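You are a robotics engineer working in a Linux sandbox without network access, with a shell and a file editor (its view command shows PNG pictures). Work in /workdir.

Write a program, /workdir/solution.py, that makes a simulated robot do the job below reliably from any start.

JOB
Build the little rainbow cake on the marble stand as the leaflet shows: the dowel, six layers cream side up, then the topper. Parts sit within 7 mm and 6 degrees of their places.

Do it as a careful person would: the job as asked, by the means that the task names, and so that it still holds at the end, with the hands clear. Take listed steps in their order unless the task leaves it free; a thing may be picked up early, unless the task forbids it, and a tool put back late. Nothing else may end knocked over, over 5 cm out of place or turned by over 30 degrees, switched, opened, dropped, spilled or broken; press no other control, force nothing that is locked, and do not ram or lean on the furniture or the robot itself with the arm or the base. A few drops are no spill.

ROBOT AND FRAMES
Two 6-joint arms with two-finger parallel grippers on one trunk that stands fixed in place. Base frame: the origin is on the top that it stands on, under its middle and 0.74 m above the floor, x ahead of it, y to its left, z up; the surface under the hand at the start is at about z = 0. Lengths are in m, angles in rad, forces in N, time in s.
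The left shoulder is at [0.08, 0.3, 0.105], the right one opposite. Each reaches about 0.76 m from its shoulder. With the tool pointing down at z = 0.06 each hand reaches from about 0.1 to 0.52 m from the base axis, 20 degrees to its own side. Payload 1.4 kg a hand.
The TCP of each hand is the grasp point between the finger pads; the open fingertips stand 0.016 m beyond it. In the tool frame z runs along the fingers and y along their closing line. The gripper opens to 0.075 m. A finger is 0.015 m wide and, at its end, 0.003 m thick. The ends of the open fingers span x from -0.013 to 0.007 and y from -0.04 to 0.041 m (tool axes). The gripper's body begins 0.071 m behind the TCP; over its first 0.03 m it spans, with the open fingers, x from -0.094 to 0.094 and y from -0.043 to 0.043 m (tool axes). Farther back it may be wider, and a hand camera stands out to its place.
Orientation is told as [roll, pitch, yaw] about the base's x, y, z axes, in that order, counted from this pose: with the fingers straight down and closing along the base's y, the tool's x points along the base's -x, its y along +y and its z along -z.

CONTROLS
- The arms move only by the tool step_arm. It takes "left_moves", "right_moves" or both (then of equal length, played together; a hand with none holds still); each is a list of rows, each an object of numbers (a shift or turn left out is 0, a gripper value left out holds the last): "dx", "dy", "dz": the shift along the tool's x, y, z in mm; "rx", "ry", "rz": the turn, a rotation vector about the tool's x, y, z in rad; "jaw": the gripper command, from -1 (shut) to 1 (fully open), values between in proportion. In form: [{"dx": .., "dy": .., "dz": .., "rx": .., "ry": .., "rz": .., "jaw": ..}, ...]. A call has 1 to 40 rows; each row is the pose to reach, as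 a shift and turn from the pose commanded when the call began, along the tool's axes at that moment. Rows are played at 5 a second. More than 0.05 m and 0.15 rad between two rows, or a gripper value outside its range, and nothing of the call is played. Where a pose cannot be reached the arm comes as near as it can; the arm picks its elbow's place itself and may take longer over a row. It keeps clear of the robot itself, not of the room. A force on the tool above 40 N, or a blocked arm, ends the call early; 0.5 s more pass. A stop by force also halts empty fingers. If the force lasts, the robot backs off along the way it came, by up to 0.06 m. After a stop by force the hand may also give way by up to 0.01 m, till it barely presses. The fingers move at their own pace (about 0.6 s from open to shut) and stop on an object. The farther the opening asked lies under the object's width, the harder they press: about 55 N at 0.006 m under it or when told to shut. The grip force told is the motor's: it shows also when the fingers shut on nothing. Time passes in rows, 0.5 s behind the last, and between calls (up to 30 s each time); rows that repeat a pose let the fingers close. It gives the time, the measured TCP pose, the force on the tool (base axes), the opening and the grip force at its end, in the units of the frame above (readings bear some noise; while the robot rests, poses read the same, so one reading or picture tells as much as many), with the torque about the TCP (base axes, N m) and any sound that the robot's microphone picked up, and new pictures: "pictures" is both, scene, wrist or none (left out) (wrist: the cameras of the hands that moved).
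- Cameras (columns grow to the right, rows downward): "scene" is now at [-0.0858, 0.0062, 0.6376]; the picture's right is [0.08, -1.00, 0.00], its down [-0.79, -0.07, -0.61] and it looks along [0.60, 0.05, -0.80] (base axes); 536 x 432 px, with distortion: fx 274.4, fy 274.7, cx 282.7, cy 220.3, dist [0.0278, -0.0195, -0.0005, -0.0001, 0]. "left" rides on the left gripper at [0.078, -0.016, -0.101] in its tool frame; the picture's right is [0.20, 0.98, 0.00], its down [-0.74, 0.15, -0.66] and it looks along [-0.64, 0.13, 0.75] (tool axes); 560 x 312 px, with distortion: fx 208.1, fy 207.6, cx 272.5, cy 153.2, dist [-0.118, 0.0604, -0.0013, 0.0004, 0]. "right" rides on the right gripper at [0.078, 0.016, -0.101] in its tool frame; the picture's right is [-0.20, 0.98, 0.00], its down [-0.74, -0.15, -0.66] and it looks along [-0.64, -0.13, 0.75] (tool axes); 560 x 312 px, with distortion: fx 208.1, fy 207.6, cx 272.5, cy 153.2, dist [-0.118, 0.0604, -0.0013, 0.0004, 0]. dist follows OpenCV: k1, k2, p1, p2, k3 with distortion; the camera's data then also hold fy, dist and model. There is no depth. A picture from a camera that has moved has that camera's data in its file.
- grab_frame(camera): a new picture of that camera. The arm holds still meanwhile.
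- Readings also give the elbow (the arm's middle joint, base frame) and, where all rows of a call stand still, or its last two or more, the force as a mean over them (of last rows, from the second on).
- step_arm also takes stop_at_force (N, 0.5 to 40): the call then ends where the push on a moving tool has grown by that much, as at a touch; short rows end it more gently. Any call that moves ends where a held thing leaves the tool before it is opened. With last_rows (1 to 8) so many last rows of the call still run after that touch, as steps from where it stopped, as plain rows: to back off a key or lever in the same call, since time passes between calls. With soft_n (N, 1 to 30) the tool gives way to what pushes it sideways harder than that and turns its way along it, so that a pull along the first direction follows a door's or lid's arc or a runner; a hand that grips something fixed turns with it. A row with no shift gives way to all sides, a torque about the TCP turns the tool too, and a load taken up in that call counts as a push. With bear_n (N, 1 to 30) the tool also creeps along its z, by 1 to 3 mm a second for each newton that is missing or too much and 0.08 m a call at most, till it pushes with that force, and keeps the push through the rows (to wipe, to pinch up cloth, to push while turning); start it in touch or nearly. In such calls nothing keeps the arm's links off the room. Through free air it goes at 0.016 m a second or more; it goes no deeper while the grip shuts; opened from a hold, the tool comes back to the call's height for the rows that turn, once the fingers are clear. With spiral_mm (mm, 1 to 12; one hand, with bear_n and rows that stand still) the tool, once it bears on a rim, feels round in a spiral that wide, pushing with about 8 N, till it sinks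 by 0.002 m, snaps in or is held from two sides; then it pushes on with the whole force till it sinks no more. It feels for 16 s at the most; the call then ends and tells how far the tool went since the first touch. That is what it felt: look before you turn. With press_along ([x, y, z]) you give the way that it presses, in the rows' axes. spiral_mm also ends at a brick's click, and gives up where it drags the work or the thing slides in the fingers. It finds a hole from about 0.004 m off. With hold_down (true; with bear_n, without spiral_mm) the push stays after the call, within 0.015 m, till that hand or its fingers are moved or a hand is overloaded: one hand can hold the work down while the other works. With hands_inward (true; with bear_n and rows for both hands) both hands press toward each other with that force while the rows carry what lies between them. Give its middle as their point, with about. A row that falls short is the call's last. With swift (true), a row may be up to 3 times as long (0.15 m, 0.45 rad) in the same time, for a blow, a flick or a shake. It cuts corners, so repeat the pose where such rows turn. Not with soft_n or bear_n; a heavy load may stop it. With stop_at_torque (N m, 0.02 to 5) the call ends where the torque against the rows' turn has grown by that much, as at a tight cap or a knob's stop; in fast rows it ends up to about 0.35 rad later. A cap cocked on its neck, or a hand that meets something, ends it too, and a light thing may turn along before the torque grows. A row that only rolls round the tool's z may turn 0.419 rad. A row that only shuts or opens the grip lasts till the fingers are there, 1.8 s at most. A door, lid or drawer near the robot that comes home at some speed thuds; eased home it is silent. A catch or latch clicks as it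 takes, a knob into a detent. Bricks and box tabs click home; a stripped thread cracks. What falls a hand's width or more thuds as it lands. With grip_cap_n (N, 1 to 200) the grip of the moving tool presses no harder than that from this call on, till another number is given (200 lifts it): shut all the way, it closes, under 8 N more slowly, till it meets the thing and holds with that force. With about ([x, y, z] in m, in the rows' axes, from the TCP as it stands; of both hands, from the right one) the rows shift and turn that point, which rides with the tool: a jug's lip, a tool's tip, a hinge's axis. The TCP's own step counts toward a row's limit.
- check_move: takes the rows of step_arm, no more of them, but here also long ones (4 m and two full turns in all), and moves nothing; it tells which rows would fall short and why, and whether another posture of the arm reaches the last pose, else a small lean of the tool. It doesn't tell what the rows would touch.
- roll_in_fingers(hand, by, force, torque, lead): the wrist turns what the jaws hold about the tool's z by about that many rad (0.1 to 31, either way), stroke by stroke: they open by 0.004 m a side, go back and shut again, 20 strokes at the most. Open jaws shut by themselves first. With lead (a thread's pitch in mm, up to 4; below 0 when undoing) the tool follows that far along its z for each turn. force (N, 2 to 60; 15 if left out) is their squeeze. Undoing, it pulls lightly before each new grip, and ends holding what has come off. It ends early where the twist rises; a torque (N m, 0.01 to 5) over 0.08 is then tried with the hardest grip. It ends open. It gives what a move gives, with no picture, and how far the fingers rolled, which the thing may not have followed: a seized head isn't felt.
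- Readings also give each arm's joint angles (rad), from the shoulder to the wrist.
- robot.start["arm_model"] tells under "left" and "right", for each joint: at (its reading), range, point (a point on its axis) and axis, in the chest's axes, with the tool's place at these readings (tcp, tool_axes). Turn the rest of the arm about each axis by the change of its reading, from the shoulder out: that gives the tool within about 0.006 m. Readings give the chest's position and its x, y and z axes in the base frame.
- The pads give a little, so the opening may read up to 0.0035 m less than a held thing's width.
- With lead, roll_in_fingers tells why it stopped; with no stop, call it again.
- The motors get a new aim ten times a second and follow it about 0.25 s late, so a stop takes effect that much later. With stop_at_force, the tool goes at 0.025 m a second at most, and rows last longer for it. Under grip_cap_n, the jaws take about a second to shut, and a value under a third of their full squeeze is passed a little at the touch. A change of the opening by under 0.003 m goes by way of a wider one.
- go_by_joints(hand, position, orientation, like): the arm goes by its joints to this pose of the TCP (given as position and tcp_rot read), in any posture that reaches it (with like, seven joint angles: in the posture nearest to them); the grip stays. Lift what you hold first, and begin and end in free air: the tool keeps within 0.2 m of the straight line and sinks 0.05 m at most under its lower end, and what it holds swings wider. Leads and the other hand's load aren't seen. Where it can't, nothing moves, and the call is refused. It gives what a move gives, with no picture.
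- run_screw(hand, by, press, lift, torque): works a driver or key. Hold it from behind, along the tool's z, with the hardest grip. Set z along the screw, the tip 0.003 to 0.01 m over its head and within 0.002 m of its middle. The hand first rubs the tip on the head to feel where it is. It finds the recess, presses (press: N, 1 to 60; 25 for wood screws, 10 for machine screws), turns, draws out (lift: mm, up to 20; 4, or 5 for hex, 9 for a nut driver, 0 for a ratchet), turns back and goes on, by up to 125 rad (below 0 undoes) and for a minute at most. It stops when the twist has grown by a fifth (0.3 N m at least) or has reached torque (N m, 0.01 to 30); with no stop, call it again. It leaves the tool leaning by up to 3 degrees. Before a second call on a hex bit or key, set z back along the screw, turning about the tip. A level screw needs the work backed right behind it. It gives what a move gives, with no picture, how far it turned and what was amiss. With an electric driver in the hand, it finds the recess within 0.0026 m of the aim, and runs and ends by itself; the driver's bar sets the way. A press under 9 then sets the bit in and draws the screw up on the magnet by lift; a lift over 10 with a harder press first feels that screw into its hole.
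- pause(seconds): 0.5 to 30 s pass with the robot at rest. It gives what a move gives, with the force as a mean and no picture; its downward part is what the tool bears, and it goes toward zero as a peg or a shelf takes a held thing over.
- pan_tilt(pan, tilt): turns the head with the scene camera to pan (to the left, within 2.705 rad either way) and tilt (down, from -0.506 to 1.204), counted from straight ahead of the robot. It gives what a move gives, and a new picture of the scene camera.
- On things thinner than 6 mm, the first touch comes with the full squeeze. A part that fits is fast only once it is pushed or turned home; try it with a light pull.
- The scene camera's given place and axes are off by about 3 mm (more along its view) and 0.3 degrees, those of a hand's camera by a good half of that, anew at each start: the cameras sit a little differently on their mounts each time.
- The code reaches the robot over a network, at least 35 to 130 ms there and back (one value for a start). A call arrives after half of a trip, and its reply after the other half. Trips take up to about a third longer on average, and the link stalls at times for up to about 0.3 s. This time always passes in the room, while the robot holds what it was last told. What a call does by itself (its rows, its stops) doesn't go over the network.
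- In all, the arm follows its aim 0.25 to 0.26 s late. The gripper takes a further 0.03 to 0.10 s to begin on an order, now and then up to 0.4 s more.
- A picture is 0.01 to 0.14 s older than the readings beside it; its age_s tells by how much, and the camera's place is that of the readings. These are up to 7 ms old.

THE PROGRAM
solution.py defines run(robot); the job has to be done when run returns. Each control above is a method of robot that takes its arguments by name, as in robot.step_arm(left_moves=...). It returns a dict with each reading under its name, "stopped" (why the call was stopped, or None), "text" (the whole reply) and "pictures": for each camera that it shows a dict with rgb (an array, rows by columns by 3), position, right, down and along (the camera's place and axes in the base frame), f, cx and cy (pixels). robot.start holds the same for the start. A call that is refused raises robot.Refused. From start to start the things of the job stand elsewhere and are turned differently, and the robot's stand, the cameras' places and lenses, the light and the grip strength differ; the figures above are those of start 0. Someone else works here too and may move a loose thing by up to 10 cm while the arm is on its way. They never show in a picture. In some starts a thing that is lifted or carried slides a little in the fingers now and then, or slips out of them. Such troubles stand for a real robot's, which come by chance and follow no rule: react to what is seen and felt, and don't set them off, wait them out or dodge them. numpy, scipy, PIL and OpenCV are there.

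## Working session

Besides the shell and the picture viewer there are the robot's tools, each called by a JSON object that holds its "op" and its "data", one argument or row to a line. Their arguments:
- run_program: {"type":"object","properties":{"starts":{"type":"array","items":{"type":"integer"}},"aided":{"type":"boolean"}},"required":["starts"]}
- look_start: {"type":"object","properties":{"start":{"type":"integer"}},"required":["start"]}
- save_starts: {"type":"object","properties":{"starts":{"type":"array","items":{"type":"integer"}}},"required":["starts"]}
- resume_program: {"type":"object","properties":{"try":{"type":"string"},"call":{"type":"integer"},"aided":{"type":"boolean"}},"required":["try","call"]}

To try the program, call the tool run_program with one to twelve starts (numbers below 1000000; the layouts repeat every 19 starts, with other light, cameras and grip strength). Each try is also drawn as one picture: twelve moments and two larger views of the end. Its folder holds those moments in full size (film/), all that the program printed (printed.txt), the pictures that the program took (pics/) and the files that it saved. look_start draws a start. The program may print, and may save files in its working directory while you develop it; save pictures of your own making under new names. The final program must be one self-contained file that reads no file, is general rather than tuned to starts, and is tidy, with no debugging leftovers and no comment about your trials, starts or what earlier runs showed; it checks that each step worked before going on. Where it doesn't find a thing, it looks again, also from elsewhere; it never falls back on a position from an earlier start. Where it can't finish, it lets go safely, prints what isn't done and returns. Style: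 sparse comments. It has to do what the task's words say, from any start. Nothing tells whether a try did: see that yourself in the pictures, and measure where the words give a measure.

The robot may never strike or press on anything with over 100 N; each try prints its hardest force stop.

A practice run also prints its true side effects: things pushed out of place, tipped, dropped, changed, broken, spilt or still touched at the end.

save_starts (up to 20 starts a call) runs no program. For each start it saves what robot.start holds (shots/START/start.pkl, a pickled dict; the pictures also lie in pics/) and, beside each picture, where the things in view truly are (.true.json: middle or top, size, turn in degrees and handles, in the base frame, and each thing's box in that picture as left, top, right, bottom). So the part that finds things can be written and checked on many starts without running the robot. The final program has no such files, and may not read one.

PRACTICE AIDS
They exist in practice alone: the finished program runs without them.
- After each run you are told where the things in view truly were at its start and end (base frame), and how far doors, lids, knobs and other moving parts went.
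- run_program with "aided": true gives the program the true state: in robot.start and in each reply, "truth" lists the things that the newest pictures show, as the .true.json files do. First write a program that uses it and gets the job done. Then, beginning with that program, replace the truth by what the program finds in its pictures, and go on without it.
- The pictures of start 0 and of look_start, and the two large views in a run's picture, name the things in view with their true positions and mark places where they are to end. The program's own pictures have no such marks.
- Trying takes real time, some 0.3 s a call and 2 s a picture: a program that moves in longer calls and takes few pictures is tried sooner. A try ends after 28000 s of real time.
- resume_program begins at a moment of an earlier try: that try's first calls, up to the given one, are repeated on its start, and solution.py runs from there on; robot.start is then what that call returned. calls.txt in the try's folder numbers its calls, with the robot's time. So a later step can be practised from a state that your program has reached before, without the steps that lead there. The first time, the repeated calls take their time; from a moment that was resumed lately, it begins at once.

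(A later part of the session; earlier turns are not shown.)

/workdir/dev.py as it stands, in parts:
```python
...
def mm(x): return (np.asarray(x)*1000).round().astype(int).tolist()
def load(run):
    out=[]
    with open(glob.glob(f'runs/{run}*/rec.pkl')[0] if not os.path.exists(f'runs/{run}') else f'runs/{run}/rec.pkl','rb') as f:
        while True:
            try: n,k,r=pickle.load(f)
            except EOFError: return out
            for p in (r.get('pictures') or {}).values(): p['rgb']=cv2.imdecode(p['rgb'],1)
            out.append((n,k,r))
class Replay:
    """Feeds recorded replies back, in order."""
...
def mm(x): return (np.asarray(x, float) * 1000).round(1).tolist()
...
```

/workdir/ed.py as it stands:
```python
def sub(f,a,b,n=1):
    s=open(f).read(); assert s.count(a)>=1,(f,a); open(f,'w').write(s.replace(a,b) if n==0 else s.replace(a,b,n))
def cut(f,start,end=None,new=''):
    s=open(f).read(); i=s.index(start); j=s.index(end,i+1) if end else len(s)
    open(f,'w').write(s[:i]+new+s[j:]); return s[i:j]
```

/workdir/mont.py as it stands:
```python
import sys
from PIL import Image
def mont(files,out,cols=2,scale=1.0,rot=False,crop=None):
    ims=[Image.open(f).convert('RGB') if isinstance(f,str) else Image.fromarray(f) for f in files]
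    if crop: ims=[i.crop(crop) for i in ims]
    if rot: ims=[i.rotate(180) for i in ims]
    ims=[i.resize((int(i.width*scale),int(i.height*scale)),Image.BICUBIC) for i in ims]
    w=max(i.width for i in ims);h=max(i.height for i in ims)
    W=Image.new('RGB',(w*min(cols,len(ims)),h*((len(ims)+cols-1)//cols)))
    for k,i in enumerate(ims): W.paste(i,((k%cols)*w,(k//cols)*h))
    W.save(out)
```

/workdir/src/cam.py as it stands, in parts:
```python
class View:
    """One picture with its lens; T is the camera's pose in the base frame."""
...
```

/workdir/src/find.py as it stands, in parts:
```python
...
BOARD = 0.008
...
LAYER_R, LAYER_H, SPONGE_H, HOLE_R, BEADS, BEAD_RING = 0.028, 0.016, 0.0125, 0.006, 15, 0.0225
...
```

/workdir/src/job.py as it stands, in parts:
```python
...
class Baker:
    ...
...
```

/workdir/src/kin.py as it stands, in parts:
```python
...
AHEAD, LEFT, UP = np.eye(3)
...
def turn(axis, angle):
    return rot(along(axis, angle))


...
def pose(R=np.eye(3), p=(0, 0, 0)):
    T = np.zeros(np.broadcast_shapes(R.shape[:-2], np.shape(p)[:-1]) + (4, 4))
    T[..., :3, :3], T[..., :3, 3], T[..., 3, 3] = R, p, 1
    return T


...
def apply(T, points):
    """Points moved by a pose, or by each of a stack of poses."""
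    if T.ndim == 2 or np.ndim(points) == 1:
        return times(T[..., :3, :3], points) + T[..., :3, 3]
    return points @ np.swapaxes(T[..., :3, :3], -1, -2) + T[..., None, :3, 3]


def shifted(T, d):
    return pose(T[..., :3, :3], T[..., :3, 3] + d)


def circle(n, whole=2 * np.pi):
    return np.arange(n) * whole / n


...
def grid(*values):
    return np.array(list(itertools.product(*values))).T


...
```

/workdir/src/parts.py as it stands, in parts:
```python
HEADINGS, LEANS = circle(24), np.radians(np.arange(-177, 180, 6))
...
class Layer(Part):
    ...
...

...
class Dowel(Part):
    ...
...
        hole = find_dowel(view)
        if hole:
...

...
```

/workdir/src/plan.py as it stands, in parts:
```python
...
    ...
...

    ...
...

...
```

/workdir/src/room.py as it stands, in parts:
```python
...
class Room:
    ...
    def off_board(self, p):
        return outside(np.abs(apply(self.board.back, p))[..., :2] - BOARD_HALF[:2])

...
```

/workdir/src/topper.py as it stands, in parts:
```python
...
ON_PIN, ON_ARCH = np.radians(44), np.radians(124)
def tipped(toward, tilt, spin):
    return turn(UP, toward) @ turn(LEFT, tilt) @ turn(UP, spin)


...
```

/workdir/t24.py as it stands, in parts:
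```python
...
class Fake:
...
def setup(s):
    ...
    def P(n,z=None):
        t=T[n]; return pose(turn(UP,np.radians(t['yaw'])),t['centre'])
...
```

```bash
    widths, costs = np.full(len(lean), 2 * LAYER_R), 3 * np.minimum((lean - 0.66) ** 2, 1)

    def __init__(self, name, number):
        super().__init__(name, number)
        self.depth = POLE - (number - 1) * LAYER_H

    def reach_down(self, grasps):
        rise = np.maximum(-grasps[..., 2, 2], 0.1)
        return np.minimum(self.depth, (inv(grasps)[..., 2, 3] - PALM - 0.006) / rise)

    def search(self, view, room, hidden):
        return find_layers(view, room).get(self.name)

    def spot(self, view, T):
        return self.track(view, T, 0.025)

    def track(self, view, T, reach):
        return track_layer(view, self.name, T, reach, (0.01, 0.1))


class Dowel(Part):
    shape, radius, height, middle = DOWEL, 0.009, DOWEL_L, DOWEL_L / 2 * UP
    resting = tipped(*grid([0], [np.pi / 2], circle(12)))
    lift, back_off, depth = 0.045, 0.065, SOCKET
    heading, lean, level = grid(HEADINGS, LEANS[np.abs(np.sin(LEANS)) > 0.2], (0.06, 0.075, 0.1))
    grasps = grasp_poses(heading, lean, level, [-0.003, 0, 0.003])
    widths, costs = np.full(len(lean), 2 * DOWEL_R), 2 * np.minimum((lean - 0.62) ** 2, 1) + 30 * np.abs(level - 0.075)

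    def search(self, view, room, hidden):
        hole = find_dowel(view)
        if hole:
            room.things["rest"] = Box(find_rest(view, hole[0]), REST_HALF)
            return Fit(pose(p=np.r_[hole[0][:2], REST_DOWEL_TOP - DOWEL_L]))

    def spot(self, view, T):
        found = trace_dowel(view, T, REST_TOP - T[2, 3], 0.025, 0.06)
        return Fit(slide_to_foot(view, found.T, REST_TOP), found.match) if found.match > 0.4 else None

    def track(self, view, T, reach):
        return best_of([trace_dowel(view, T, 0, reach, 0.15)], 0.1)


class Topper(Part):
    shape, radius, height, middle = TOPPER, CLOUD_R, TOPPER_H, 0.03 * UP
    resting = tipped(*grid([0], [ON_PIN], circle(12)))
    back_off, depth = 0.072, PIN_L
    heading, lean, level, widths = np.hstack([grid([0, np.pi], LEANS[(LEANS > -0.8) & (LEANS < 1.6)], [0.052], [ARCH_T]),
                                              grid(HEADINGS, LEANS, [0.0275], [2 * CLOUD_R])])
    grasps = grasp_poses(heading, lean, level, [0, 0, 0.008])
    costs = np.minimum((lean - 0.62) ** 2, 1) + (widths > ARCH_T) * 0.3

    def search(self, view, room, hidden):
        return find_topper(view, room, hidden)

    def spot(self, view, T):
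        guesses = guess_topper(view, apply(T, TOPPER_MIDDLE), 0.03, False, np.vstack([RESTING, [T[:3, :3]]]))
        log('   guesses', [(round(g.match), mm(g.axis)) for g in guesses[:3]])
        return best_of([fit(view, TOPPER, guess.T, (2, 1), (0.01, 0.1)) for guess in guesses[:3] if guess.match > 90], 0.5)

    def track(self, view, T, reach):
        return best_of([fit(view, TOPPER, guess.T, (2, 1), (0.005, 0.08)) for guess in seek(view, TOPPER, T, reach, count=2)], 0.45)
E
cat > src/plan.py <<'E'


HOVER, NEAR = 0.038, 0.009
EASY, REGRASP = 3.0, 2.0
HAND_CORNERS = np.vstack([grid([0.097], (-0.03, 0.03), (-0.09, -0.125)).T, grid((-0.094, 0.007), (-0.045, 0.045), [-0.07]).T])
# The room that each point of the hand and the links needs at a grasp: none at the fingertips.
MARGINS = np.r_[np.clip(0.2 * (norm(HAND - 0.016 * UP) - 0.008), 0, 0.012), np.full(60, 0.012)]


def gape(width):
    return np.minimum(width + 0.028, WIDE)


def across(ray):
    return unit(np.cross(ray, UP))


class Option:
    def __init__(self, cost=np.inf, arm=None, index=None, T=None):
        self.cost, self.arm, self.index, self.T = cost, arm, index, T

    def __lt__(self, other):
        return self.cost < other.cost


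class Planner:
    """Chooses grasps and poses for one part by how strained and how cramped they are."""

    def __init__(self, room, part, mouth):
        self.room, self.part, self.mouth = room, part, mouth
        _, some, family = np.unique(np.c_[part.lean, part.level], True, True, axis=0)
        self.onward = {arm: part.costs + self.seats(arm, part.grasps[some], part.widths[some])[1][family.ravel()]
                       for arm in room.rig.arms}

    def clear_costs(self, arm, q, widths, skip=()):
        """q holds some stations for each grasp."""
        body = arm.body(q, gape(widths))[..., :len(MARGINS), :]
        room = (self.room.distance(body, (self.part.name, *skip)) - MARGINS).min((0, -1))
        fits = (room > 0) & (self.room.height(body) > MARGINS).all((0, -1))
        return np.where(fits, (np.maximum(0.014 - room, 0) / 0.007) ** 2, np.inf)

    def seats(self, arm, grasps, widths):
        """The best tool pose for each grasp with the part at the mouth of its place, and its cost."""
        aside = np.linspace(-2.4, 2.4, 25)[:, None]
        yaws = arm.chain.bearing(self.mouth) + aside - angle_about(UP, LEFT, grasps[:, :3, 1])
        tools, down = pose(turn(UP, yaws), self.mouth) @ grasps, self.part.reach_down(grasps)
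        seated = shifted(tools, along(-UP, down))
        q = arm.solve(np.array([shifted(tools, HOVER * UP), seated, self.part.backed(seated)]))
        costs = arm.strain(q).max(0) + 0.6 * aside ** 2 + (self.part.depth - down) / 0.015
        i = np.nonzero(np.isfinite(costs))
        costs[i] += 0.2 * self.clear_costs(arm, q[:, i[0], i[1]], widths[i[1]], ("dowel", "cake"))
        best = costs.argmin(0), np.arange(len(grasps))
        return tools[best], costs[best]

    def stations(self, arm, tools):
        return arm.solve(np.array([tools, self.part.backed(tools, 0.4), self.part.backed(tools), shifted(tools, self.part.lift * UP)]))

    def reach_costs(self, arm, tools):
        costs = np.full(tools.shape[:-2], np.inf)
        i = apply(tools, HAND_CORNERS)[..., 2].min(-1) > 0.012
        i[i] = arm.leeway(arm.chain.ik(tools[i])).min(-1) > -0.05
        costs[i] = arm.strain(self.stations(arm, tools[i])).max(0)
        return costs

    def best_grasp(self, arm, T, grasps, widths, further):
        best, tools = Option(), T @ grasps
        costs, some = further.copy(), np.isfinite(further)
        costs[some] += self.reach_costs(arm, tools[some])
        for i in np.array_split(np.argsort(costs), 1 + len(costs) // 50):
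            i = i[costs[i] < best.cost]
            if len(i):
                total = costs[i] + self.clear_costs(arm, self.stations(arm, tools[i]), widths[i])
                best = min(best, Option(total.min(), arm, i[total.argmin()], T))
        return best

    def free_places(self, arm):
        places = grid(np.arange(0.14, 0.5, 0.02), np.arange(-0.42, 0.43, 0.02), [BOARD]).T
        edge = self.room.off_board(places)
        places[edge > 0, 2] = 0
        room = np.minimum(self.room.distance(places + 0.01 * UP, [self.part.name]), 1.6 * np.abs(edge))
        reach = norm((places - arm.chain.foot)[:, :2])
        return places[[np.argmax(np.minimum(room, 0.11) - 0.5 * np.abs(reach - wanted)) for wanted in (0.22, 0.33)]]

    def layover(self, arm, grasps, widths, so_far):
        """The best of these grasps for laying the part down so that it can be taken up in a better one, and that pose."""
        part = self.part
        turns = (turn(UP, circle(12))[:, None] @ np.vstack([part.resting, [part.T[:3, :3]]])).reshape(-1, 3, 3)
        origins = -np.c_[times(turns, part.middle)[:, :2], (part.shape.hull @ turns[:, 2].T).min(0)]
        poses = pose(turns, self.free_places(arm)[:, None] + origins).reshape(-1, 4, 4)
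        bounds = (so_far + self.reach_costs(arm, poses[:, None] @ grasps)).min(1)
        useful, i = np.flatnonzero(self.onward[arm] < EASY)[::2], np.isfinite(bounds)
        again = self.onward[arm][useful] + self.reach_costs(arm, poses[i, None] @ part.grasps[useful])
        bounds[i] += again.min(1, initial=EASY)
        best = Option()
        for k in np.argsort(bounds)[:12]:
            if REGRASP + bounds[k] < best.cost:
                option = self.best_grasp(arm, poses[k], grasps, widths, so_far + REGRASP)
                option.cost += self.direct(poses[k]).cost
                best = min(best, option)
        return best

    def direct(self, T, bias=lambda arm: 0):
        return min(self.best_grasp(arm, T, self.part.grasps, self.part.widths, onward + bias(arm))
                   for arm, onward in self.onward.items())

    def choose(self, present=None):
        """The arm and the grasp to take the part with; an arm that is present would rather not turn its hand."""
        part = self.part
        T = shifted(part.T, max(-self.room.height(apply(part.T, part.shape.hull)).min(), 0) * UP)
        tools = T @ part.grasps

        def bias(arm):
            turned = 3 - np.einsum("nij,ij->n", tools[:, :3, :3], arm.tool()[:3, :3])
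            crossing = max(-np.sign(arm.chain.foot[1]) * T[1, 3], 0)
            return 4 * crossing - (arm is present) * 0.7 * (turned < 0.06)

        best = self.direct(T, bias)
        for arm in self.onward if best.cost > EASY else ():
            costs = self.reach_costs(arm, tools) + bias(arm)
            i = np.flatnonzero(costs + REGRASP < best.cost)
            costs = costs[i] + self.clear_costs(arm, self.stations(arm, tools[i]), part.widths[i])
            i, costs = i[costs + REGRASP < best.cost], costs[costs + REGRASP < best.cost]
            if len(i):
                some = slice(None, None, 1 + len(i) // 120)
                option = self.layover(arm, part.grasps[i[some]], part.widths[i[some]], costs[some])
                if option < best:
                    best = Option(option.cost, arm, i[some][option.index], option.T)
        return best

    def viewpoint(self, arm, points, busy, beside, slope):
        """Joint angles at which this hand's camera sees the points from the side, clear of the busy arm."""
        around, far, rise, pan, dip = grid(np.linspace(-0.8, 0.8, 9), (0.19, 0.215, 0.24, 0.28), slope + np.array([-0.12, 0, 0.12]),
                                           np.linspace(-0.5, 0.5, 5), (0.05, 0.18, 0.3))
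        heading = arm.chain.bearing(self.mouth) + around
        rays = turn(UP, heading) @ turn(LEFT, rise) @ AHEAD
        R = tool_axes(heading + pan, 0.85 - rise + dip)
        tools = pose(R, self.mouth - along(rays, far) - R @ arm.mount[:3, 3])
        q = arm.solve(tools)
        uv = arm.lens.pixels(apply(inv(tools @ arm.mount), points))
        free = ndimage.distance_transform_edt(np.pad(~arm.own_mask(NARROW)[1:-1, 1:-1], 1))
        shown = ndimage.map_coordinates(free, [uv[..., 1], uv[..., 0]], order=0).min(-1)
        costs = arm.strain(q) + 15 * far + 4 * (across(rays) @ across(beside)) ** 4 + 25 * (rise - slope) ** 2
        i = np.flatnonzero(reached(q) & (shown > 14))
        room = self.room.room_for(arm.body(q[i], NARROW), busy)
        if not (room > 0.008).any():
            raise Trouble("the other hand has nowhere to watch from")
        j = np.argmin(costs[i] + (np.maximum(0.04 - room, 0) / 0.01) ** 2)
        log('viewpoint', arm.side, len(i), [float(x[i[j]].round(2)) for x in (around, far, rise, pan, dip)], 'room', mm(room[j]), 'cos', (across(rays[i[j]]) @ across(beside)).round(2))
        return q[i[j]]
E
sed -i 's/parts.py job.py/parts.py plan.py job.py/' build.sh; sed -i "s/'parts','job'/'parts','plan','job'/" dev.py
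cat > src/job.py <<'E'


PARKED = (-0.45, 0.25, 0.19, 0.5, 0.0)
LOOKOUTS = [(0.1, 0.2, 0.16, 0.3, 0.9), (0.6, 0.2, 0.15, 0.22, -0.6), (0.75, 0.24, 0.17, 0.55, 0.1)]


def posture(arm, inward, reach, z, lean, twist):
    """Joint angles for a pose told from the arm's foot, the same for both arms but mirrored."""
    sense = -np.sign(arm.chain.foot[1])
    p = np.r_[arm.chain.foot[:2], z] + turn(UP, sense * inward)[:, 0] * reach
    return arm.solve(pose(tool_axes(sense * (inward + twist), lean), p), 0.01)


class Baker:
    def __init__(self, robot):
        self.rig = Rig(robot)
        self.arms, self.room = self.rig.arms, Room(self.rig)
        self.calibration = Calibration(self.arms)
        self.parts = [Dowel("dowel", 0), *(Layer(name, k) for k, name in enumerate(ORDER, 1)), Topper("topper", len(ORDER) + 1)]
        self.placed = 0
        self.marks, self.mouths, self.practised = {}, {}, set()
        self.busy = self.hold = self.width = None

    def go(self, arm, goal, opening=None, insist=True):
        """Travel through free air; with insist, the other arm makes way if it has to."""
        if not reached(goal):
            raise Trouble("a pose is out of reach")
        if np.abs(goal - arm.aim).max() < 0.02 and abs((opening or arm.opening) - arm.opening) < 0.003:
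            return
        other, widest = self.rig.other(arm), max(opening or 0, arm.opening)
        rows, lack = self.room.route(arm, arm.aim, goal, widest)
        if insist and (lack > 0.006 or apart(arm.body(goal, widest), other.body(other.q)) < 0.025):
            self.go(other, posture(other, *PARKED), insist=False)
            rows, lack = self.room.route(arm, arm.aim, goal, widest)
        if lack > 0:
            log('way', arm.side, len(rows), 'lack', mm(lack))
        if lack > 0.02:
            raise Trouble("there is no clear way")
        self.rig.move(arm, rows, goal, opening=opening)

    def park(self):
        for arm in sorted(self.arms, key=lambda arm: arm is self.busy):
            self.go(arm, posture(arm, *PARKED), insist=False)

    def mouth(self):
        return self.calibration.x[self.marks["mouth"]].copy()

    def note_cake(self, stand):
        things, self.room.stand = self.room.things, stand
        things["stand"] = Cylinder(pose(p=stand * [1, 1, 0]), STAND_R, STAND_TOP)
        if self.placed:
            things["dowel"] = Cylinder(pose(p=stand), 0.009, POLE)
            crown = (self.placed == len(self.parts)) * (TOPPER_H - PIN_L - LAYER_H)
            things["cake"] = Cylinder(pose(p=stand), LAYER_R, (self.placed - 1) * LAYER_H + crown)

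    def note_part(self, part, T):
        middle = apply(T, part.middle)
        R = swing(T[:3, 2], UP) @ T[:3, :3] if T[2, 2] > np.cos(part.plumb) else T[:3, :3]
        part.T = pose(R, middle - R @ part.middle)
        self.room.things[part.name] = part.solid()

    def note_layers(self, view, layers, gate):
        """Keep the loose layers as solids and as landmarks; one that lies farther off than gate has been moved."""
        sighted = []
        for name, found in layers.items():
            top, mark = apply(found.T, SPONGE_H * UP), self.marks.get(name)
            if name in ORDER[:max(self.placed - 1, 0)] or found.match < 0.85 and mark:
                continue
            if mark is None or norm(top - self.calibration.x[mark]) > gate + 0.15 * norm(top - view.T[:3, 3]) ** 2:
                log('new place of', name, mm(found.p))
                level = 0.003 if -0.008 < self.room.off_board(top) < 0.04 or view.arm else 0.0007
                self.marks[name] = self.calibration.landmark(top, [0.006, 0.006, level])
                self.room.things[name] = Cylinder(found.T, LAYER_R, LAYER_H)
                if name in ORDER:
                    self.note_part(self.parts[1 + ORDER.index(name)], found.T)
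            sighted.append((self.marks[name], top, True))
        if view.arm:
            self.calibration.add(view, sighted)

    def covered(self, view, skip=()):
        """Mask of the things that are known."""
        hulls = [solid.hull for name, solid in self.room.things.items() if name not in (*skip, "trunk")]
        mask = np.any([masked(view, hull) for hull in hulls if apply(inv(view.T), hull)[:, 2].min() > 0.02], 0)
        return ndimage.binary_dilation(mask | view.robot, iterations=2)

    def take_stock(self, view):
        """Enter the furniture, the stand and the layers that a picture of the scene camera shows."""
        room, board, leaflet = self.room, find_board(view), find_leaflet(view)
        if board:
            room.board = Box(board.T, BOARD_HALF)
        if leaflet:
            slant = np.arctan(LEAFLET_SLOPE)
            room.things["leaflet"] = Box(pose(turn(LEFT, slant), leaflet_corners(leaflet[0]).mean(0)),
                                         [0.004, LEAFLET_W / 2, LEAFLET_H / 2 / np.cos(slant)])
            view.robot |= masked(view, leaflet_corners(leaflet[0], 0.02))
        stand = find_stand(view)
        log('stock', board and (mm(board.p), round(board.match, 2)), leaflet, stand)
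        if stand and (room.stand is None or norm(stand[0] - room.stand) > 0.015):
            self.note_cake(stand[0])
            self.marks["mouth"] = self.calibration.landmark(stand[0] + (self.placed > 0) * POLE * UP, [0.007, 0.007, 0.0007])
            self.practised.clear()
        if room.board and room.stand is not None:
            self.note_layers(view, find_layers(view, room, ([0.01, 0.01, 0.0005], 0.2)), -0.06)
            cloth = find_cloth(view, self.covered(view, ["cloth"]))
            if cloth:
                room.things["cloth"] = cloth
            return True

    def search(self, part, view):
        found = part.search(view, self.room, self.covered(view, [part.name, "stand"]))
        log('search', part.name, found and (mm(found.p), mm(found.axis)), truth(part))
        if found:
            self.note_part(part, found.T)
        return found

    def survey(self, wanted):
        """Look over the table, from more places as long as a wanted part is missing; returns those still missing."""
        self.park()
        for pan in (0.0, -0.5, 0.5):
            view = self.rig.overlook(pan)
            if self.take_stock(view):
                wanted = [part for part in wanted if not self.search(part, view)]
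                if not wanted:
                    break
        if not self.room.board or self.room.stand is None:
            raise Trouble("the board with the stand is not to be seen")
        return wanted

    def calibrate(self):
        views = {arm: [] for arm in self.arms}
        for spec in LOOKOUTS:
            paths = {arm: spaced(arm, [arm.aim, posture(arm, *spec)]) for arm in views}
            self.rig.play({arm: np.vstack([path, path[-1]]) for arm, path in paths.items()})
            for arm in views:
                views[arm].append(self.rig.look(arm))
        for arm in views:
            arm.find_mount(views[arm])
            for view in views[arm]:
                layers = find_layers(view, self.room)
                self.note_layers(view, {name: layers[name] for name in layers if name in self.marks}, 0.07)
        self.calibration.solve((200, 50, 20, 10, 5, 5))

    def inspect(self, arm, part):
        """Measure the part from close by."""
        view = self.rig.look(arm)
        layers = find_layers(view, self.room)
        found = layers.get(part.name) or part.spot(view, part.T)
        log('spot', found and (mm(found.p), mm(found.axis), round(found.match, 2)), 'was', mm(part.T[:3, 3]), truth(part))
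        if not found:
            raise Trouble("it is not where it was")
        self.note_layers(view, layers, 0.016)
        self.calibration.solve()
        self.note_part(part, arm.tool() @ arm.mount @ inv(view.T) @ found.T)

    def pick(self, part, planner):
        rig, arm = self.rig, None
        for _ in range(4):
            option = planner.choose(arm)
            if option.arm is None:
                raise Trouble("there is no way to grasp it")
            grasp, width = part.grasps[option.index], part.widths[option.index]
            hover = part.backed(part.T @ grasp)
            log('choose', part.name, option.arm.side, round(option.cost, 2), 'lean', round(part.lean[option.index], 2), 'width', mm(width), 'q', option.arm.solve(part.T @ grasp))
            if option.arm is arm and norm((hover - arm.tool())[:3, 3]) < 0.03 and np.abs(hover - arm.tool()).max() < 0.3:
                break
            arm, other = option.arm, rig.other(option.arm)
            if apart(other.body(other.q), arm.body(planner.stations(arm, part.T @ grasp), WIDE)) < 0.05:
                self.go(other, posture(other, *PARKED), insist=False)
            self.busy = arm
            self.go(arm, arm.solve(hover, 0.04), gape(width))
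            self.inspect(arm, part)
        else:
            raise Trouble("it does not stay in one place")
        if abs(arm.opening - gape(width)) > 0.004:
            rig.grip(arm, gape(width))
        rows = line(arm, arm.tool(), part.backed(part.T @ grasp, 0.7))
        for _ in range(3):
            rig.settle(arm, shaken(np.vstack([rows, line(arm, arm.tool(rows[-1]), part.T @ grasp)])))
            view = rig.look(arm)
            found = part.spot(view, part.T) if part.number == 0 else part.track(view, part.T, 0.008)
            if not found:
                raise Trouble("it is not between the fingers")
            part.T = shifted(part.T, apply(found.T, part.middle) - apply(part.T, part.middle))
            off, rows = (inv(arm.tool()) @ part.T @ grasp)[:3, 3], [arm.q]
            log('at grasp', mm(found.p), mm(found.axis), round(found.match, 2), 'off', mm(off), 'lag', mm(arm.aim - arm.q))
            if np.all(np.abs(off) < [0.003, 0.004, 0.0033]):
                break
        hold = shifted(inv(arm.tool()) @ part.T, -off[1] * LEFT)
        rig.grip(arm, 0)
        log('opening', mm(arm.opening))
        if abs(arm.opening + 0.0013 - width) > 0.002 + 0.07 * width:
            raise Trouble("the fingers missed it")
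        self.width = arm.opening
        self.note_hold(part, hold)
        self.room.things.pop(part.name, None)
        self.marks.pop(part.name, None)
        rig.glide(arm, shifted(arm.tool(), part.lift * UP), 0.006)

    def note_hold(self, part, hold):
        self.hold = hold
        self.busy.load = np.zeros((0, 3)) if hold is None else apply(hold, part.shape.hull)

    def lower(self, goal, up, most):
        """Slide down to the goal, and on by at most that much till the part bears; returns how far it stays above."""
        arm = self.busy
        for beyond in np.minimum(np.arange(0.005, most + 0.006, 0.007), most):
            rows = line(arm, arm.tool(), shifted(goal, -beyond * up), 0.005)
            self.rig.move(arm, shaken(np.vstack([rows, [rows[-1]] * 4])))
            above = (arm.tool() - goal)[:3, 3] @ up
            log('lowered', mm((arm.tool() - goal)[:3, 3]), 'beyond', mm(beyond))
            if above + beyond > 0.0025:
                break
        return above

    def release(self, part):
        arm = self.busy
        T = arm.tool()
        self.rig.grip(arm, gape(self.width))
        self.note_hold(part, None)
        self.rig.glide(arm, part.backed(T), 0.01)

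    def lay_down(self, part, T):
        arm = self.busy
        log('lay down at', mm(T[:3, 3]), mm(T[:3, 2]))
        self.go(arm, arm.solve(shifted(T @ inv(self.hold), part.lift * UP), 0.04))
        self.lower(T @ inv(self.hold), UP, 0.012)
        T = arm.tool() @ self.hold
        self.release(part)
        self.note_part(part, T)

    def sight(self, part, reach):
        """Where both hands' cameras show the held part and the mouth of its place, in the holding arm's frame."""
        arm, seen, mouths, views = self.busy, [], [], []
        T = arm.tool() @ self.hold
        for a in (arm, self.rig.other(arm)):
            view = self.rig.look(a)
            mouth = find_mouth(view, part.number, self.mouths[a], reach, a is arm and masked(view, apply(T, part.shape.hull)))
            if not mouth:
                raise Trouble(f"the {a.side} hand does not see its place")
            self.mouths[a] = mouth.p
            found = part.track(view, shifted(T, mouth.p - self.mouths[arm]), 0.014)
            if not found:
                raise Trouble(f"the {a.side} hand does not see it in the fingers")
            T = found.T
            log('  ', a.side, 'held', mm(found.p), mm(found.axis), round(found.match, 2), 'mouth', mm(mouth.p), mm(mouth.axis), round(mouth.match, 2))
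            seen.append(found), mouths.append(mouth), views.append(view)
        if part.number == 0 and seen[1].p[2] - mouths[1].p[2] > 0.018:
            seen[1] = Fit(slide_to_end(views[1], seen[1].T))
        rays, to = ([found.p - view.T[:3, 3] for found, view in zip(fits, views)] for fits in (mouths, seen))
        sides = np.vstack([across(np.array(rays)), np.cross(across(rays[1]), unit(rays[1]))])
        offset = np.linalg.solve(sides, (sides * [*to, to[1]]).sum(1))
        axis, upright = (unit(np.cross(*np.cross([found.axis for found in fits], rays))) for fits in (seen, mouths))
        axis, upright = axis * np.sign(axis[2]), upright * np.sign(upright[2])
        rise = np.cross(sides[0], unit(rays[0]))
        log('   resid', mm(rise @ (to[0] - offset)))
        now = pose(swing(seen[0].axis, axis) @ seen[0].T[:3, :3], seen[0].p - rise @ (to[0] - offset) / rise[2] * UP)
        self.note_hold(part, inv(arm.tool()) @ now)
        self.mouths[arm], self.views = now[:3, 3] - offset, views
        return now, pose(swing(UP, upright), self.mouths[arm])

    def engage(self, part):
        """Line the part up over the mouth and sink it a little way in, by the shoulder alone so that it keeps its line."""
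        rig, arm = self.rig, self.busy
        for attempt in range(9):
            now, mouth = self.sight(part, 0.01 if attempt else 0.03)
            offset, upright = (now - mouth)[:3, 3], swing(now[:3, 2], UP) @ now[:3, :3]
            _, joints, axes = arm.chain.frames(arm.q)
            sink = np.cross(axes[1], now[:3, 3] - joints[1])
            miss = offset - sink * offset[2] / sink[2]
            log('offset', mm(offset), 'miss', mm(miss[:2]), 'axis', mm(now[:2, 2]), 'upright', mm(mouth[:2, 2]), 'mouth', mm(mouth[:3, 3]), truth(part), truth(self.parts[0]) if part.number else '')
            if norm(miss) < 0.0012 + 0.0001 * attempt and offset[2] < NEAR + 0.009 and norm(now[:2, 2]) < 0.05 + 0.005 * attempt:
                before, q = arm.tool(), arm.aim.copy()
                q[1] = arm.q[1] + STICTION[1] + (offset[2] + 0.01) / -sink[2]
                rig.move(arm, np.linspace(arm.aim, q, 9)[1:], q)
                depth = mouth[2, 3] - (arm.tool() @ self.hold)[2, 3]
                log('sunk to', mm(depth), 'lag', mm(arm.aim - arm.q))
                if depth > 0.0055:
                    return pose(upright, mouth[:3, 3]), mouth[:3, 2]
                rig.move(arm, np.linspace(arm.aim, arm.solve(shifted(before, 0.008 * UP), 0), 4)[1:])
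            goal = pose(upright, mouth[:3, 3] + sink * NEAR / sink[2]) @ inv(self.hold)
            rig.settle(arm, shaken(line(arm, arm.tool(), goal))[:-1])
        raise Trouble("it will not go in")

    def place(self, part, planner):
        rig, arm, watcher = self.rig, self.busy, self.rig.other(self.busy)
        grasps, widths = inv(self.hold)[None], np.array([self.width])
        (seat,), (cost,) = planner.seats(arm, grasps, widths)
        layover = planner.layover(arm, grasps, widths, np.zeros(1)) if cost > EASY else Option()
        log('seat cost', round(cost, 2), 'layover', round(layover.cost, 2))
        if layover.cost < cost:
            return self.lay_down(part, layover.T)
        if np.isinf(cost):
            raise Trouble("its place is out of reach")
        down, over = part.reach_down(grasps[0]), shifted(seat, HOVER * UP)
        tools = shifted(seat, along(UP, [HOVER, -down / 2, -down]))
        busy = arm.body(arm.solve(np.vstack([tools, part.backed(tools[1:])]), -1), gape(self.width))
        viewpoint = planner.viewpoint(watcher, planner.mouth + part.watched, busy, planner.mouth - (seat @ arm.mount)[:3, 3], part.slope)
        self.go(watcher, viewpoint, NARROW)
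        self.go(arm, arm.solve(over, 0.04))
        self.go(watcher, viewpoint, NARROW, insist=False)
        self.mouths = {a: planner.mouth for a in self.arms}
        if arm in self.practised:
            rig.settle(arm, shaken(line(arm, arm.tool(), shifted(seat, (NEAR + 0.004) * UP))))
        T, up = self.engage(part)
        for view in self.views:
            self.calibration.add(view, [(self.marks["mouth"], self.mouths[view.arm], view.arm is arm)])
        down = part.reach_down(inv(self.hold))
        above = self.lower(shifted(T, -down * up) @ inv(self.hold), up, 0.012 * (down >= part.depth))
        if down - above < min(0.014, part.depth - 0.005):
            raise Trouble("it does not slide home")
        self.release(part)
        if not self.confirm(part):
            raise Trouble("it does not sit in its place")
        self.practised.add(arm)
        return True

    def confirm(self, part):
        for arm in (self.rig.other(self.busy), self.busy):
            view = self.rig.look(arm)
            miss = part.seat_miss(view, self.mouths[arm])
            log('confirm', arm.side, miss is not None and mm(miss), truth(part))
            if miss is not None and norm(np.cross(miss, unit(self.mouths[arm] - view.T[:3, 3]))) < 0.007:
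                return True

    def recover(self, part):
        """Get clear after a failed step and look round; tells whether the part is in its place after all."""
        arm = self.busy
        if self.hold is not None and arm.opening < 0.5 * self.width:
            self.note_hold(part, None)
        if self.hold is not None:
            T = arm.tool() @ self.hold
            floor = self.mouth()[2] if self.mouths else BOARD + 0.03
            if T[2, 3] < floor + 0.02:
                self.rig.glide(arm, shifted(arm.tool(), (floor + 0.03 - T[2, 3]) * UP))
        elif arm and self.room.distance(apply(arm.tool(), 0.01 * UP)) < 0.02:
            self.width = max(arm.opening, 0.01)
            self.release(part)
        if self.hold is None and self.mouths and self.confirm(part):
            return True
        self.mouths = {}
        if self.survey([part] * (self.hold is None)):
            raise Trouble("it is nowhere to be seen")

    def add(self, part):
        failed = part.T is None
        for _ in range(8):
            try:
                if failed and self.recover(part):
                    return True
                failed, planner = False, Planner(self.room, part, self.mouth())
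                if self.hold is None:
                    self.pick(part, planner)
                if self.place(part, planner):
                    return True
            except Trouble as trouble:
                failed = True
                print(f"{part.name}: {trouble}")
                log('TROUBLE', part.name, trouble)
                trouble_hook(self)

    def build(self):
        if self.room.stand is None:
            for arm in self.arms:
                self.rig.anchor(arm, posture(arm, *PARKED))
            self.survey([self.parts[0], self.parts[-1]])
            self.calibrate()
        for part in self.parts[self.placed:]:
            if not self.add(part):
                break
            self.placed, self.mouths = self.placed + 1, {}
            self.calibration.solve()
            if part.number == 0:
                self.marks["mouth"] = self.calibration.landmark(self.mouth() + POLE * UP, [0.003, 0.003, 0.001])
                self.practised.clear()
            self.note_cake(self.mouth() - POLE * UP)
            checkpoint(self)
        self.park()


def run(robot):
    Baker(robot).build()
E
python3 - <<'E'
import sys; sys.path.insert(0,'/workdir')
from ed import *
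sub('src/cam.py','        self.T = self.told\n','        self.T, self.arm = self.told, None\n')
sub('src/parts.py','''    lift, back_off = 0.03, 0.055
''','''    lift, back_off, plumb, slope = 0.03, 0.055, 0.08, 0.36
''')
sub('src/parts.py','''        return np.full(grasps.shape[:-2], self.depth)
''','''        return np.full(grasps.shape[:-2], self.depth)

    def seat_miss(self, view, mouth):
        """How far from its seat the picture shows the part; None if it isn't there."""
        top = mouth + (self.number == 0) * POLE * UP
        found = find_mouth(view, self.number + 1, top, 0.012)
        return found and found.p - top
''')
sub('src/parts.py','''        self.depth = POLE - (number - 1) * LAYER_H
''','''        self.depth = POLE - (number - 1) * LAYER_H
        self.watched = np.vstack([ring(LAYER_R, 0.045, 6), ring(LAYER_R, -self.depth - 0.005, 6)])
''')
sub('src/parts.py','''    lift, back_off, depth = 0.045, 0.065, SOCKET
''','''    lift, back_off, depth = 0.045, 0.065, SOCKET
    watched = np.vstack([ring(0.025, 0, 6), 0.075 * UP])
''')
sub('src/parts.py','''    back_off, depth = 0.072, PIN_L
''','''    back_off, depth, plumb, slope = 0.072, PIN_L, 0.2, 0.45
    watched = np.vstack([ring(LAYER_R, -LAYER_H, 6), ring(CLOUD_R, 0.075, 6)])
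''')
open('src/parts.py','a').write('''
    def seat_miss(self, view, mouth):
        seat = mouth - PIN_L * UP
        guess = guess_topper(view, seat + TOPPER_MIDDLE, 0.012, False, turn(UP, circle(12, np.pi)))[0]
        found = fit(view, TOPPER, guess.T, (1,), (0.005, 0.05))
        log('   topper', round(guess.match), round(found.match, 2), mm(found.axis))
        if guess.match > 90 and abs(found.axis @ across(seat - view.T[:3, 3])) < 0.12:
            return apply(found.T, self.middle) - seat - self.middle
''')
sub('src/topper.py','''    """Points of the widest cluster of red stripes."""''','''    """A solid round the widest cluster of red stripes."""''')
sub('src/topper.py','''    return plan.points[labels == sizes.argmax()] if sizes.max() * plan.CELL ** 2 > 0.0015 else None''','''    if sizes.max() * plan.CELL ** 2 > 0.0015:
        middle, size, angle = cv2.minAreaRect(plan.points[labels == sizes.argmax(), :2].astype(np.float32))
        if max(size) > 0.09:
            return Box(pose(turn(UP, np.radians(angle)), (*middle, 0.03)), np.r_[np.divide(size, 2), 0.03])''')
sub('src/rec.py','robot = b.robot; b.robot = b.rig.robot = None','robot = b.rig.robot; b.rig.robot = b.views = None')
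sub('src/rec.py','b.robot = b.rig.robot = robot','b.rig.robot = robot',0)
open('src/rec.py','a').write('''
_TROUBLES = [0]; _MAXT = 3
def trouble_hook(b):
    _TROUBLES[0] += 1; checkpoint(b)
    if _TROUBLES[0] >= _MAXT: raise RuntimeError('too many troubles')
''')
open('dev.py','a').write('''def trouble_hook(b): pass
def state(run,k=-1):
    import types
    m=sys.modules['sol']=types.ModuleType('sol'); m.__dict__.update(globals())
    f=sorted(glob.glob(f'runs/{run}*/state_*.pkl'),key=lambda f:float(f.split('state_')[1][:-4]))[k]
    return pickle.load(open(f,'rb'))[0]
''')
E
./build.sh
cat > t24.py <<'E'
from dev import *
import dev
tops=pickle.load(open('top_scene.pkl','rb'))
class Fake:
    def __init__(s,d): s.start=d
def setup(s):
    d,T=shot(s); b=Baker(Fake(d)); th=b.room.things
    def P(n,z=None):
        t=T[n]; return pose(turn(UP,np.radians(t['yaw'])),t['centre'])
    st=np.array(T['marble cake stand']['centre'])*[1,1,0]+STAND_TOP*UP
    b.placed=7; b.note_cake(st); b.room.board=Box(P('grey backdrop board'),BOARD_HALF)
    if 'dowel rest' in T: th['rest']=Box(P('dowel rest'),np.array(T['dowel rest']['size'])/2)
    for n in ('pink','brown'):
        if n+' sponge layer' in T: th[n]=Cylinder(pose(p=np.array(T[n+' sponge layer']['centre'])-.008*UP),LAYER_R,LAYER_H)
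    c=np.array(T['rainbow cake leaflet']['centre']); sl=np.arctan(LEAFLET_SLOPE)
    th['leaflet']=Box(pose(rot([0,sl,0]),c),np.array([.004,.21,.148]))
    return b,T,st+POLE*UP
if __name__=='__main__':
  for s in range(19):
    b,T,mouth=setup(s); p=b.parts[-1]; tt=T['rainbow topper']
    if tt['tilt']==0 and s>2: continue
    lo=0.008*(tt['foot_top_z'][0]>-.0135)
    for k,T0 in enumerate([tops[s]] if s not in (0,11) else [pose(R,np.array(tt['centre'])-R@(.0305*UP)) for R in tipped(circle(6),np.radians(tt['tilt']),np.pi/2)]):
        p.T=shifted(T0,(lo-apply(T0,p.shape.hull)[:,2].min())*UP)
        t=time.time(); P=Planner(b.room,p,mouth); t1=time.time(); o=P.choose()
        print(s,tt['tilt'],'to',round(np.degrees(np.arctan2(p.T[1,2],p.T[0,2]))),round(o.cost,1),o.arm and (o.arm.side,mm(p.widths[o.index]),round(np.degrees(p.lean[o.index])),mm(o.T[:3,3]),o.T[:3,2].round(2)),round(t1-t,1),round(time.time()-t1,1))
E
python3 t24.py
```

```text
0 44 to 0 1.1 ('left', 49.0, 69, [499.8, 34.0, 0.5], array([0.69, 0.  , 0.72])) 0.4 0.0
0 44 to 60 3.4 ('right', 49.0, 75, [510.4, 15.7, 0.5], array([0.35, 0.6 , 0.72])) 0.4 0.1
0 44 to 120 2.9 ('left', 5.6, 15, [280.0, 320.8, 8.3], array([ 0.  , -0.69,  0.72])) 0.4 0.6
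0 44 to -180 0.4 ('left', 5.6, 39, [542.2, 34.0, 0.5], array([-0.69, -0.  ,  0.72])) 0.3 0.1
0 44 to -120 3.1 ('right', 5.6, 15, [250.4, -402.0, 0.3], array([-0.35, -0.6 ,  0.72])) 0.4 0.7
0 44 to -60 1.5 ('left', 49.0, 69, [510.4, 52.3, 0.5], array([ 0.35, -0.6 ,  0.72])) 0.4 0.1
1 0 to 0 0.1 ('right', 5.6, 39, [478.2, 18.7, 8.0], array([0., 0., 1.])) 0.4 0.1
2 0 to 0 0.1 ('right', 5.6, 33, [390.4, -149.4, 8.0], array([0., 0., 1.])) 0.3 0.1
4 44 to -100 3.2 ('right', 5.6, 9, [229.6, -162.0, 8.3], array([ 0.35, -0.6 ,  0.72])) 0.3 0.8
6 44 to 20 0.6 ('right', 49.0, 63, [506.4, -92.1, 0.3], array([0.65, 0.24, 0.72])) 0.3 0.0
9 44 to 40 0.8 ('right', 49.0, 63, [529.5, -112.7, 0.5], array([0.53, 0.45, 0.72])) 0.4 0.0
10 44 to -60 3.1 ('right', 5.6, 27, [498.7, -106.3, 3.6], array([ 0.35, -0.6 ,  0.72])) 0.3 0.1
11 125 to 0 inf None 0.3 0.4
11 125 to 60 inf None 0.3 0.4
11 125 to 120 inf None 0.3 0.3
11 125 to -180 inf None 0.3 0.3
11 125 to -120 4.8 ('right', 49.0, -87, [369.6, -398.0, 8.5], array([0.35, 0.6 , 0.72])) 0.3 0.4
11 125 to -60 inf None 0.4 0.4
12 44 to 120 3.5 ('right', 49.0, -39, [189.6, 18.0, 8.5], array([ 0.35, -0.6 ,  0.72])) 0.3 0.8
14 123 to 0 8.4 ('right', 49.0, 141, [327.6, -201.5, 45.1], array([ 0.41,  0.72, -0.56])) 0.3 0.3
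15 44 to -80 0.9 ('right', 49.0, 45, [451.2, -287.7, 8.3], array([ 0.12, -0.68,  0.72])) 0.3 0.0
16 44 to -20 0.7 ('right', 49.0, 57, [543.0, -159.6, 0.5], array([ 0.65, -0.24,  0.72])) 0.3 0.0
17 28 to -180 0.5 ('right', 5.6, 33, [503.9, -128.4, 0.1], array([-0.37, -0.  ,  0.93])) 0.4 0.1
```

```bash
cd /workdir && python3 - <<'E'
from ed import *
sub('src/parts.py','tipped(*grid([0], [ON_PIN], circle(12)))','tipped(*grid([0], [ON_PIN, ON_PIN + 0.28], circle(12)))')
E
cat > t25.py <<'E'
from t24 import *
for s in (11,14):
    b,T,mouth=setup(s); p=b.parts[-1]; P=Planner(b.room,p,mouth)
    print(s,mm(mouth),[(a.side,[(round(np.degrees(l)),round(float(P.onward[a][(p.lean==l)&(p.widths>.01)].min()),1)) for l in LEANS[::1] if np.isfinite(P.onward[a][p.lean==l]).any()]) for a in b.arms])
    for place in P.free_places(b.arms[1]):
        out=[]
        for to in circle(12):
            R=tipped(to,ON_ARCH,np.pi/2); T0=pose(R,place-R@p.middle); p.T=shifted(T0,(place[2]-apply(T0,p.shape.hull)[:,2].min())*UP)
            o=P.choose(); out.append((round(np.degrees(to)),round(float(P.direct(p.T).cost),1),round(float(o.cost),1)))
        print(mm(place),out)
# flipped layers
for s in (0,8,11):
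    b,T,mouth=setup(s); p=b.parts[2]; P=Planner(b.room,p,mouth)
    for xy in [(.2,-.2),(.3,-.25),(.25,.2),(.42,.25),(.55,-.3),(.2,.12)]:
        z=BOARD*(b.room.off_board(np.r_[xy,0])<0)
        p.T=pose(turn(AHEAD,np.pi),(*xy,z+LAYER_H)); t=time.time(); o=P.choose(); print(s,xy,round(o.cost,1),o.arm and (round(np.degrees(p.lean[o.index])),mm(o.T[:3,2])),round(time.time()-t,1))
E
python3 t25.py
cat > t26.py <<'E'
from dev import *
for run in ['008_start11','008_start16','008_start2','011_start4','012_start8']:
    R=load(run); b=Baker(Replay(run))
    for n,k,r in R:
        if n=='pan_tilt':
            v=View(r['pictures']['scene']); t=time.time(); b.take_stock(v); b.search(b.parts[0],v); b.search(b.parts[-1],v)
            tr={t['name']:t for t in r['truth']}; c=b.room.things.get('cloth')
            print(run,k,round(time.time()-t,1),'board',tr['grey backdrop board']['centre'],'cloth',c and (mm(c.hull.mean(0)),mm(c.half)),tr.get('tea towel',{}).get('centre'),tr.get('tea towel',{}).get('size'),'leaflet',tr['rainbow cake leaflet']['centre']); break
E
python3 t26.py | grep -v "new place" | sed 's/np.float..//g' | cut -c1-260
```

```text
11 [237.0, -67.0, 137.5] [('left', [(-63, 6.2), (-57, 5.9), (-51, 5.1), (-45, 5.6), (-39, 5.5), (-33, 5.5), (-27, 5.7), (21, 0.7), (27, 0.3), (33, 0.3), (39, 0.3), (45, 0.3), (51, 0.4), (57, 0.4), (63, 0.6), (69, 0.9), (75, 1.3), (81, 2.1), (87, 3.0)]), ('right', [(-57, 5.5), (-51, 5.4), (-45, 5.4), (-39, 5.4), (-33, 5.4), (15, 0.9), (21, 0.5), (27, 0.3), (33, 0.3), (39, 0.3), (45, 0.3), (51, 0.4), (57, 0.6), (63, 0.9), (69, 1.4), (75, 2.3)])]
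[260.0, -220.0, 8.0] [(0, inf, 4.0), (30, inf, 4.1), (60, inf, 4.6), (90, inf, inf), (120, inf, 4.2), (150, inf, 3.9), (180, inf, 3.7), (210, inf, 3.7), (240, inf, 3.8), (270, inf, 3.7), (300, inf, 3.4), (330, inf, 3.9)]
[380.0, -380.0, 8.0] [(0, inf, inf), (30, inf, inf), (60, inf, 4.1), (90, inf, 3.8), (120, inf, 3.4), (150, inf, 3.3), (180, inf, 3.3), (210, inf, 3.4), (240, inf, 3.2), (270, inf, 3.2), (300, inf, 3.8), (330, inf, inf)]
14 [246.0, -50.0, 137.5] [('left', [(-63, 6.1), (-57, 5.8), (-51, 5.6), (-45, 5.5), (-39, 5.5), (-33, 5.5), (-27, 5.7), (21, 0.6), (27, 0.3), (33, 0.3), (39, 0.3), (45, 0.3), (51, 0.4), (57, 0.4), (63, 0.6), (69, 0.9), (75, 1.4), (81, 2.1), (87, 3.2)]), ('right', [(-69, 6.0), (-63, 5.5), (-57, 5.4), (-51, 5.3), (-45, 5.2), (-39, 5.2), (-33, 5.3), (-27, 5.5), (15, 1.0), (21, 0.5), (27, 0.3), (33, 0.3), (39, 0.3), (45, 0.3), (51, 0.4), (57, 0.6), (63, 0.9), (69, 1.2), (75, 2.1), (81, inf)])]
[260.0, -200.0, 8.0] [(0, inf, 3.8), (30, inf, 6.5), (60, inf, 4.8), (90, inf, 8.5), (120, inf, 4.2), (150, inf, 4.0), (180, inf, 4.1), (210, inf, 4.1), (240, inf, 4.1), (270, inf, 3.7), (300, inf, 3.5), (330, inf, 3.7)]
[340.0, -180.0, 8.0] [(0, inf, 7.6), (30, inf, 8.3), (60, 6.3, 4.5), (90, inf, 4.4), (120, inf, inf), (150, inf, 6.5), (180, inf, 3.6), (210, inf, 3.6), (240, inf, 3.7), (270, inf, 3.5), (300, inf, 3.6), (330, inf, 3.6)]
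0 (0.2, -0.2) 5.3 (141, [500.0, 866.0, 0.0]) 0.8
0 (0.3, -0.25) 5.9 (141, [500.0, 866.0, 0.0]) 0.4
0 (0.25, 0.2) 4.3 (-135, [500.0, 866.0, 0.0]) 0.5
0 (0.42, 0.25) inf None 0.6
0 (0.55, -0.3) 3.4 (-135, [500.0, 866.0, 0.0]) 0.2
0 (0.2, 0.12) 4.4 (-135, [0.0, -1000.0, 0.0]) 0.6
8 (0.2, -0.2) 4.0 (-135, [500.0, -866.0, 0.0]) 0.8
8 (0.3, -0.25) 4.5 (-135, [0.0, -1000.0, 0.0]) 0.7
8 (0.25, 0.2) 4.1 (-135, [500.0, -866.0, 0.0]) 0.8
8 (0.42, 0.25) 3.4 (-135, [500.0, -866.0, 0.0]) 0.3
8 (0.55, -0.3) 4.3 (-135, [500.0, -866.0, 0.0]) 0.3
8 (0.2, 0.12) 3.7 (-135, [500.0, -866.0, 0.0]) 0.7
11 (0.2, -0.2) inf None 0.8
11 (0.3, -0.25) 8.1 (-135, [500.0, 866.0, 0.0]) 0.8
11 (0.25, 0.2) 4.2 (-135, [500.0, 866.0, 0.0]) 0.9
11 (0.42, 0.25) 3.3 (-135, [500.0, 866.0, 0.0]) 0.3
11 (0.55, -0.3) inf None 0.5
11 (0.2, 0.12) 4.1 (-135, [500.0, 866.0, 0.0]) 0.9
[0] stock ([290.0, -40.0, 4.0], (0.61)) (array([0.4825, 0.225 , 0.002 ]), (1.7945983)) (array([ 0.235, -0.065,  0.042]), (0.31672782))
[0] search dowel ([397.5, -212.5, 14.0], [0.0, 0.0, 1000.0]) ('TRUE', [400, -215, 74], 0, -90.0)
[0] search topper None ('TRUE', [495, -288, 20], 125, -39.0)Traceback (most recent call last):
  File "/workdir/t26.py", line 8, in <module>
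    print(run,k,round(time.time()-t,1),'board',tr['grey backdrop board']['centre'],'cloth',c and (mm(c.hull.mean(0)),mm(c.half)),tr.get('tea towel',{}).get('centre'),tr.get('tea towel',{}).get('size'),'leaflet',tr['rainbow cake leaflet']['centre']); break
                                               ~~^^^^^^^^^^^^^^^^^^^^^^^
KeyError: 'grey backdrop board'
```

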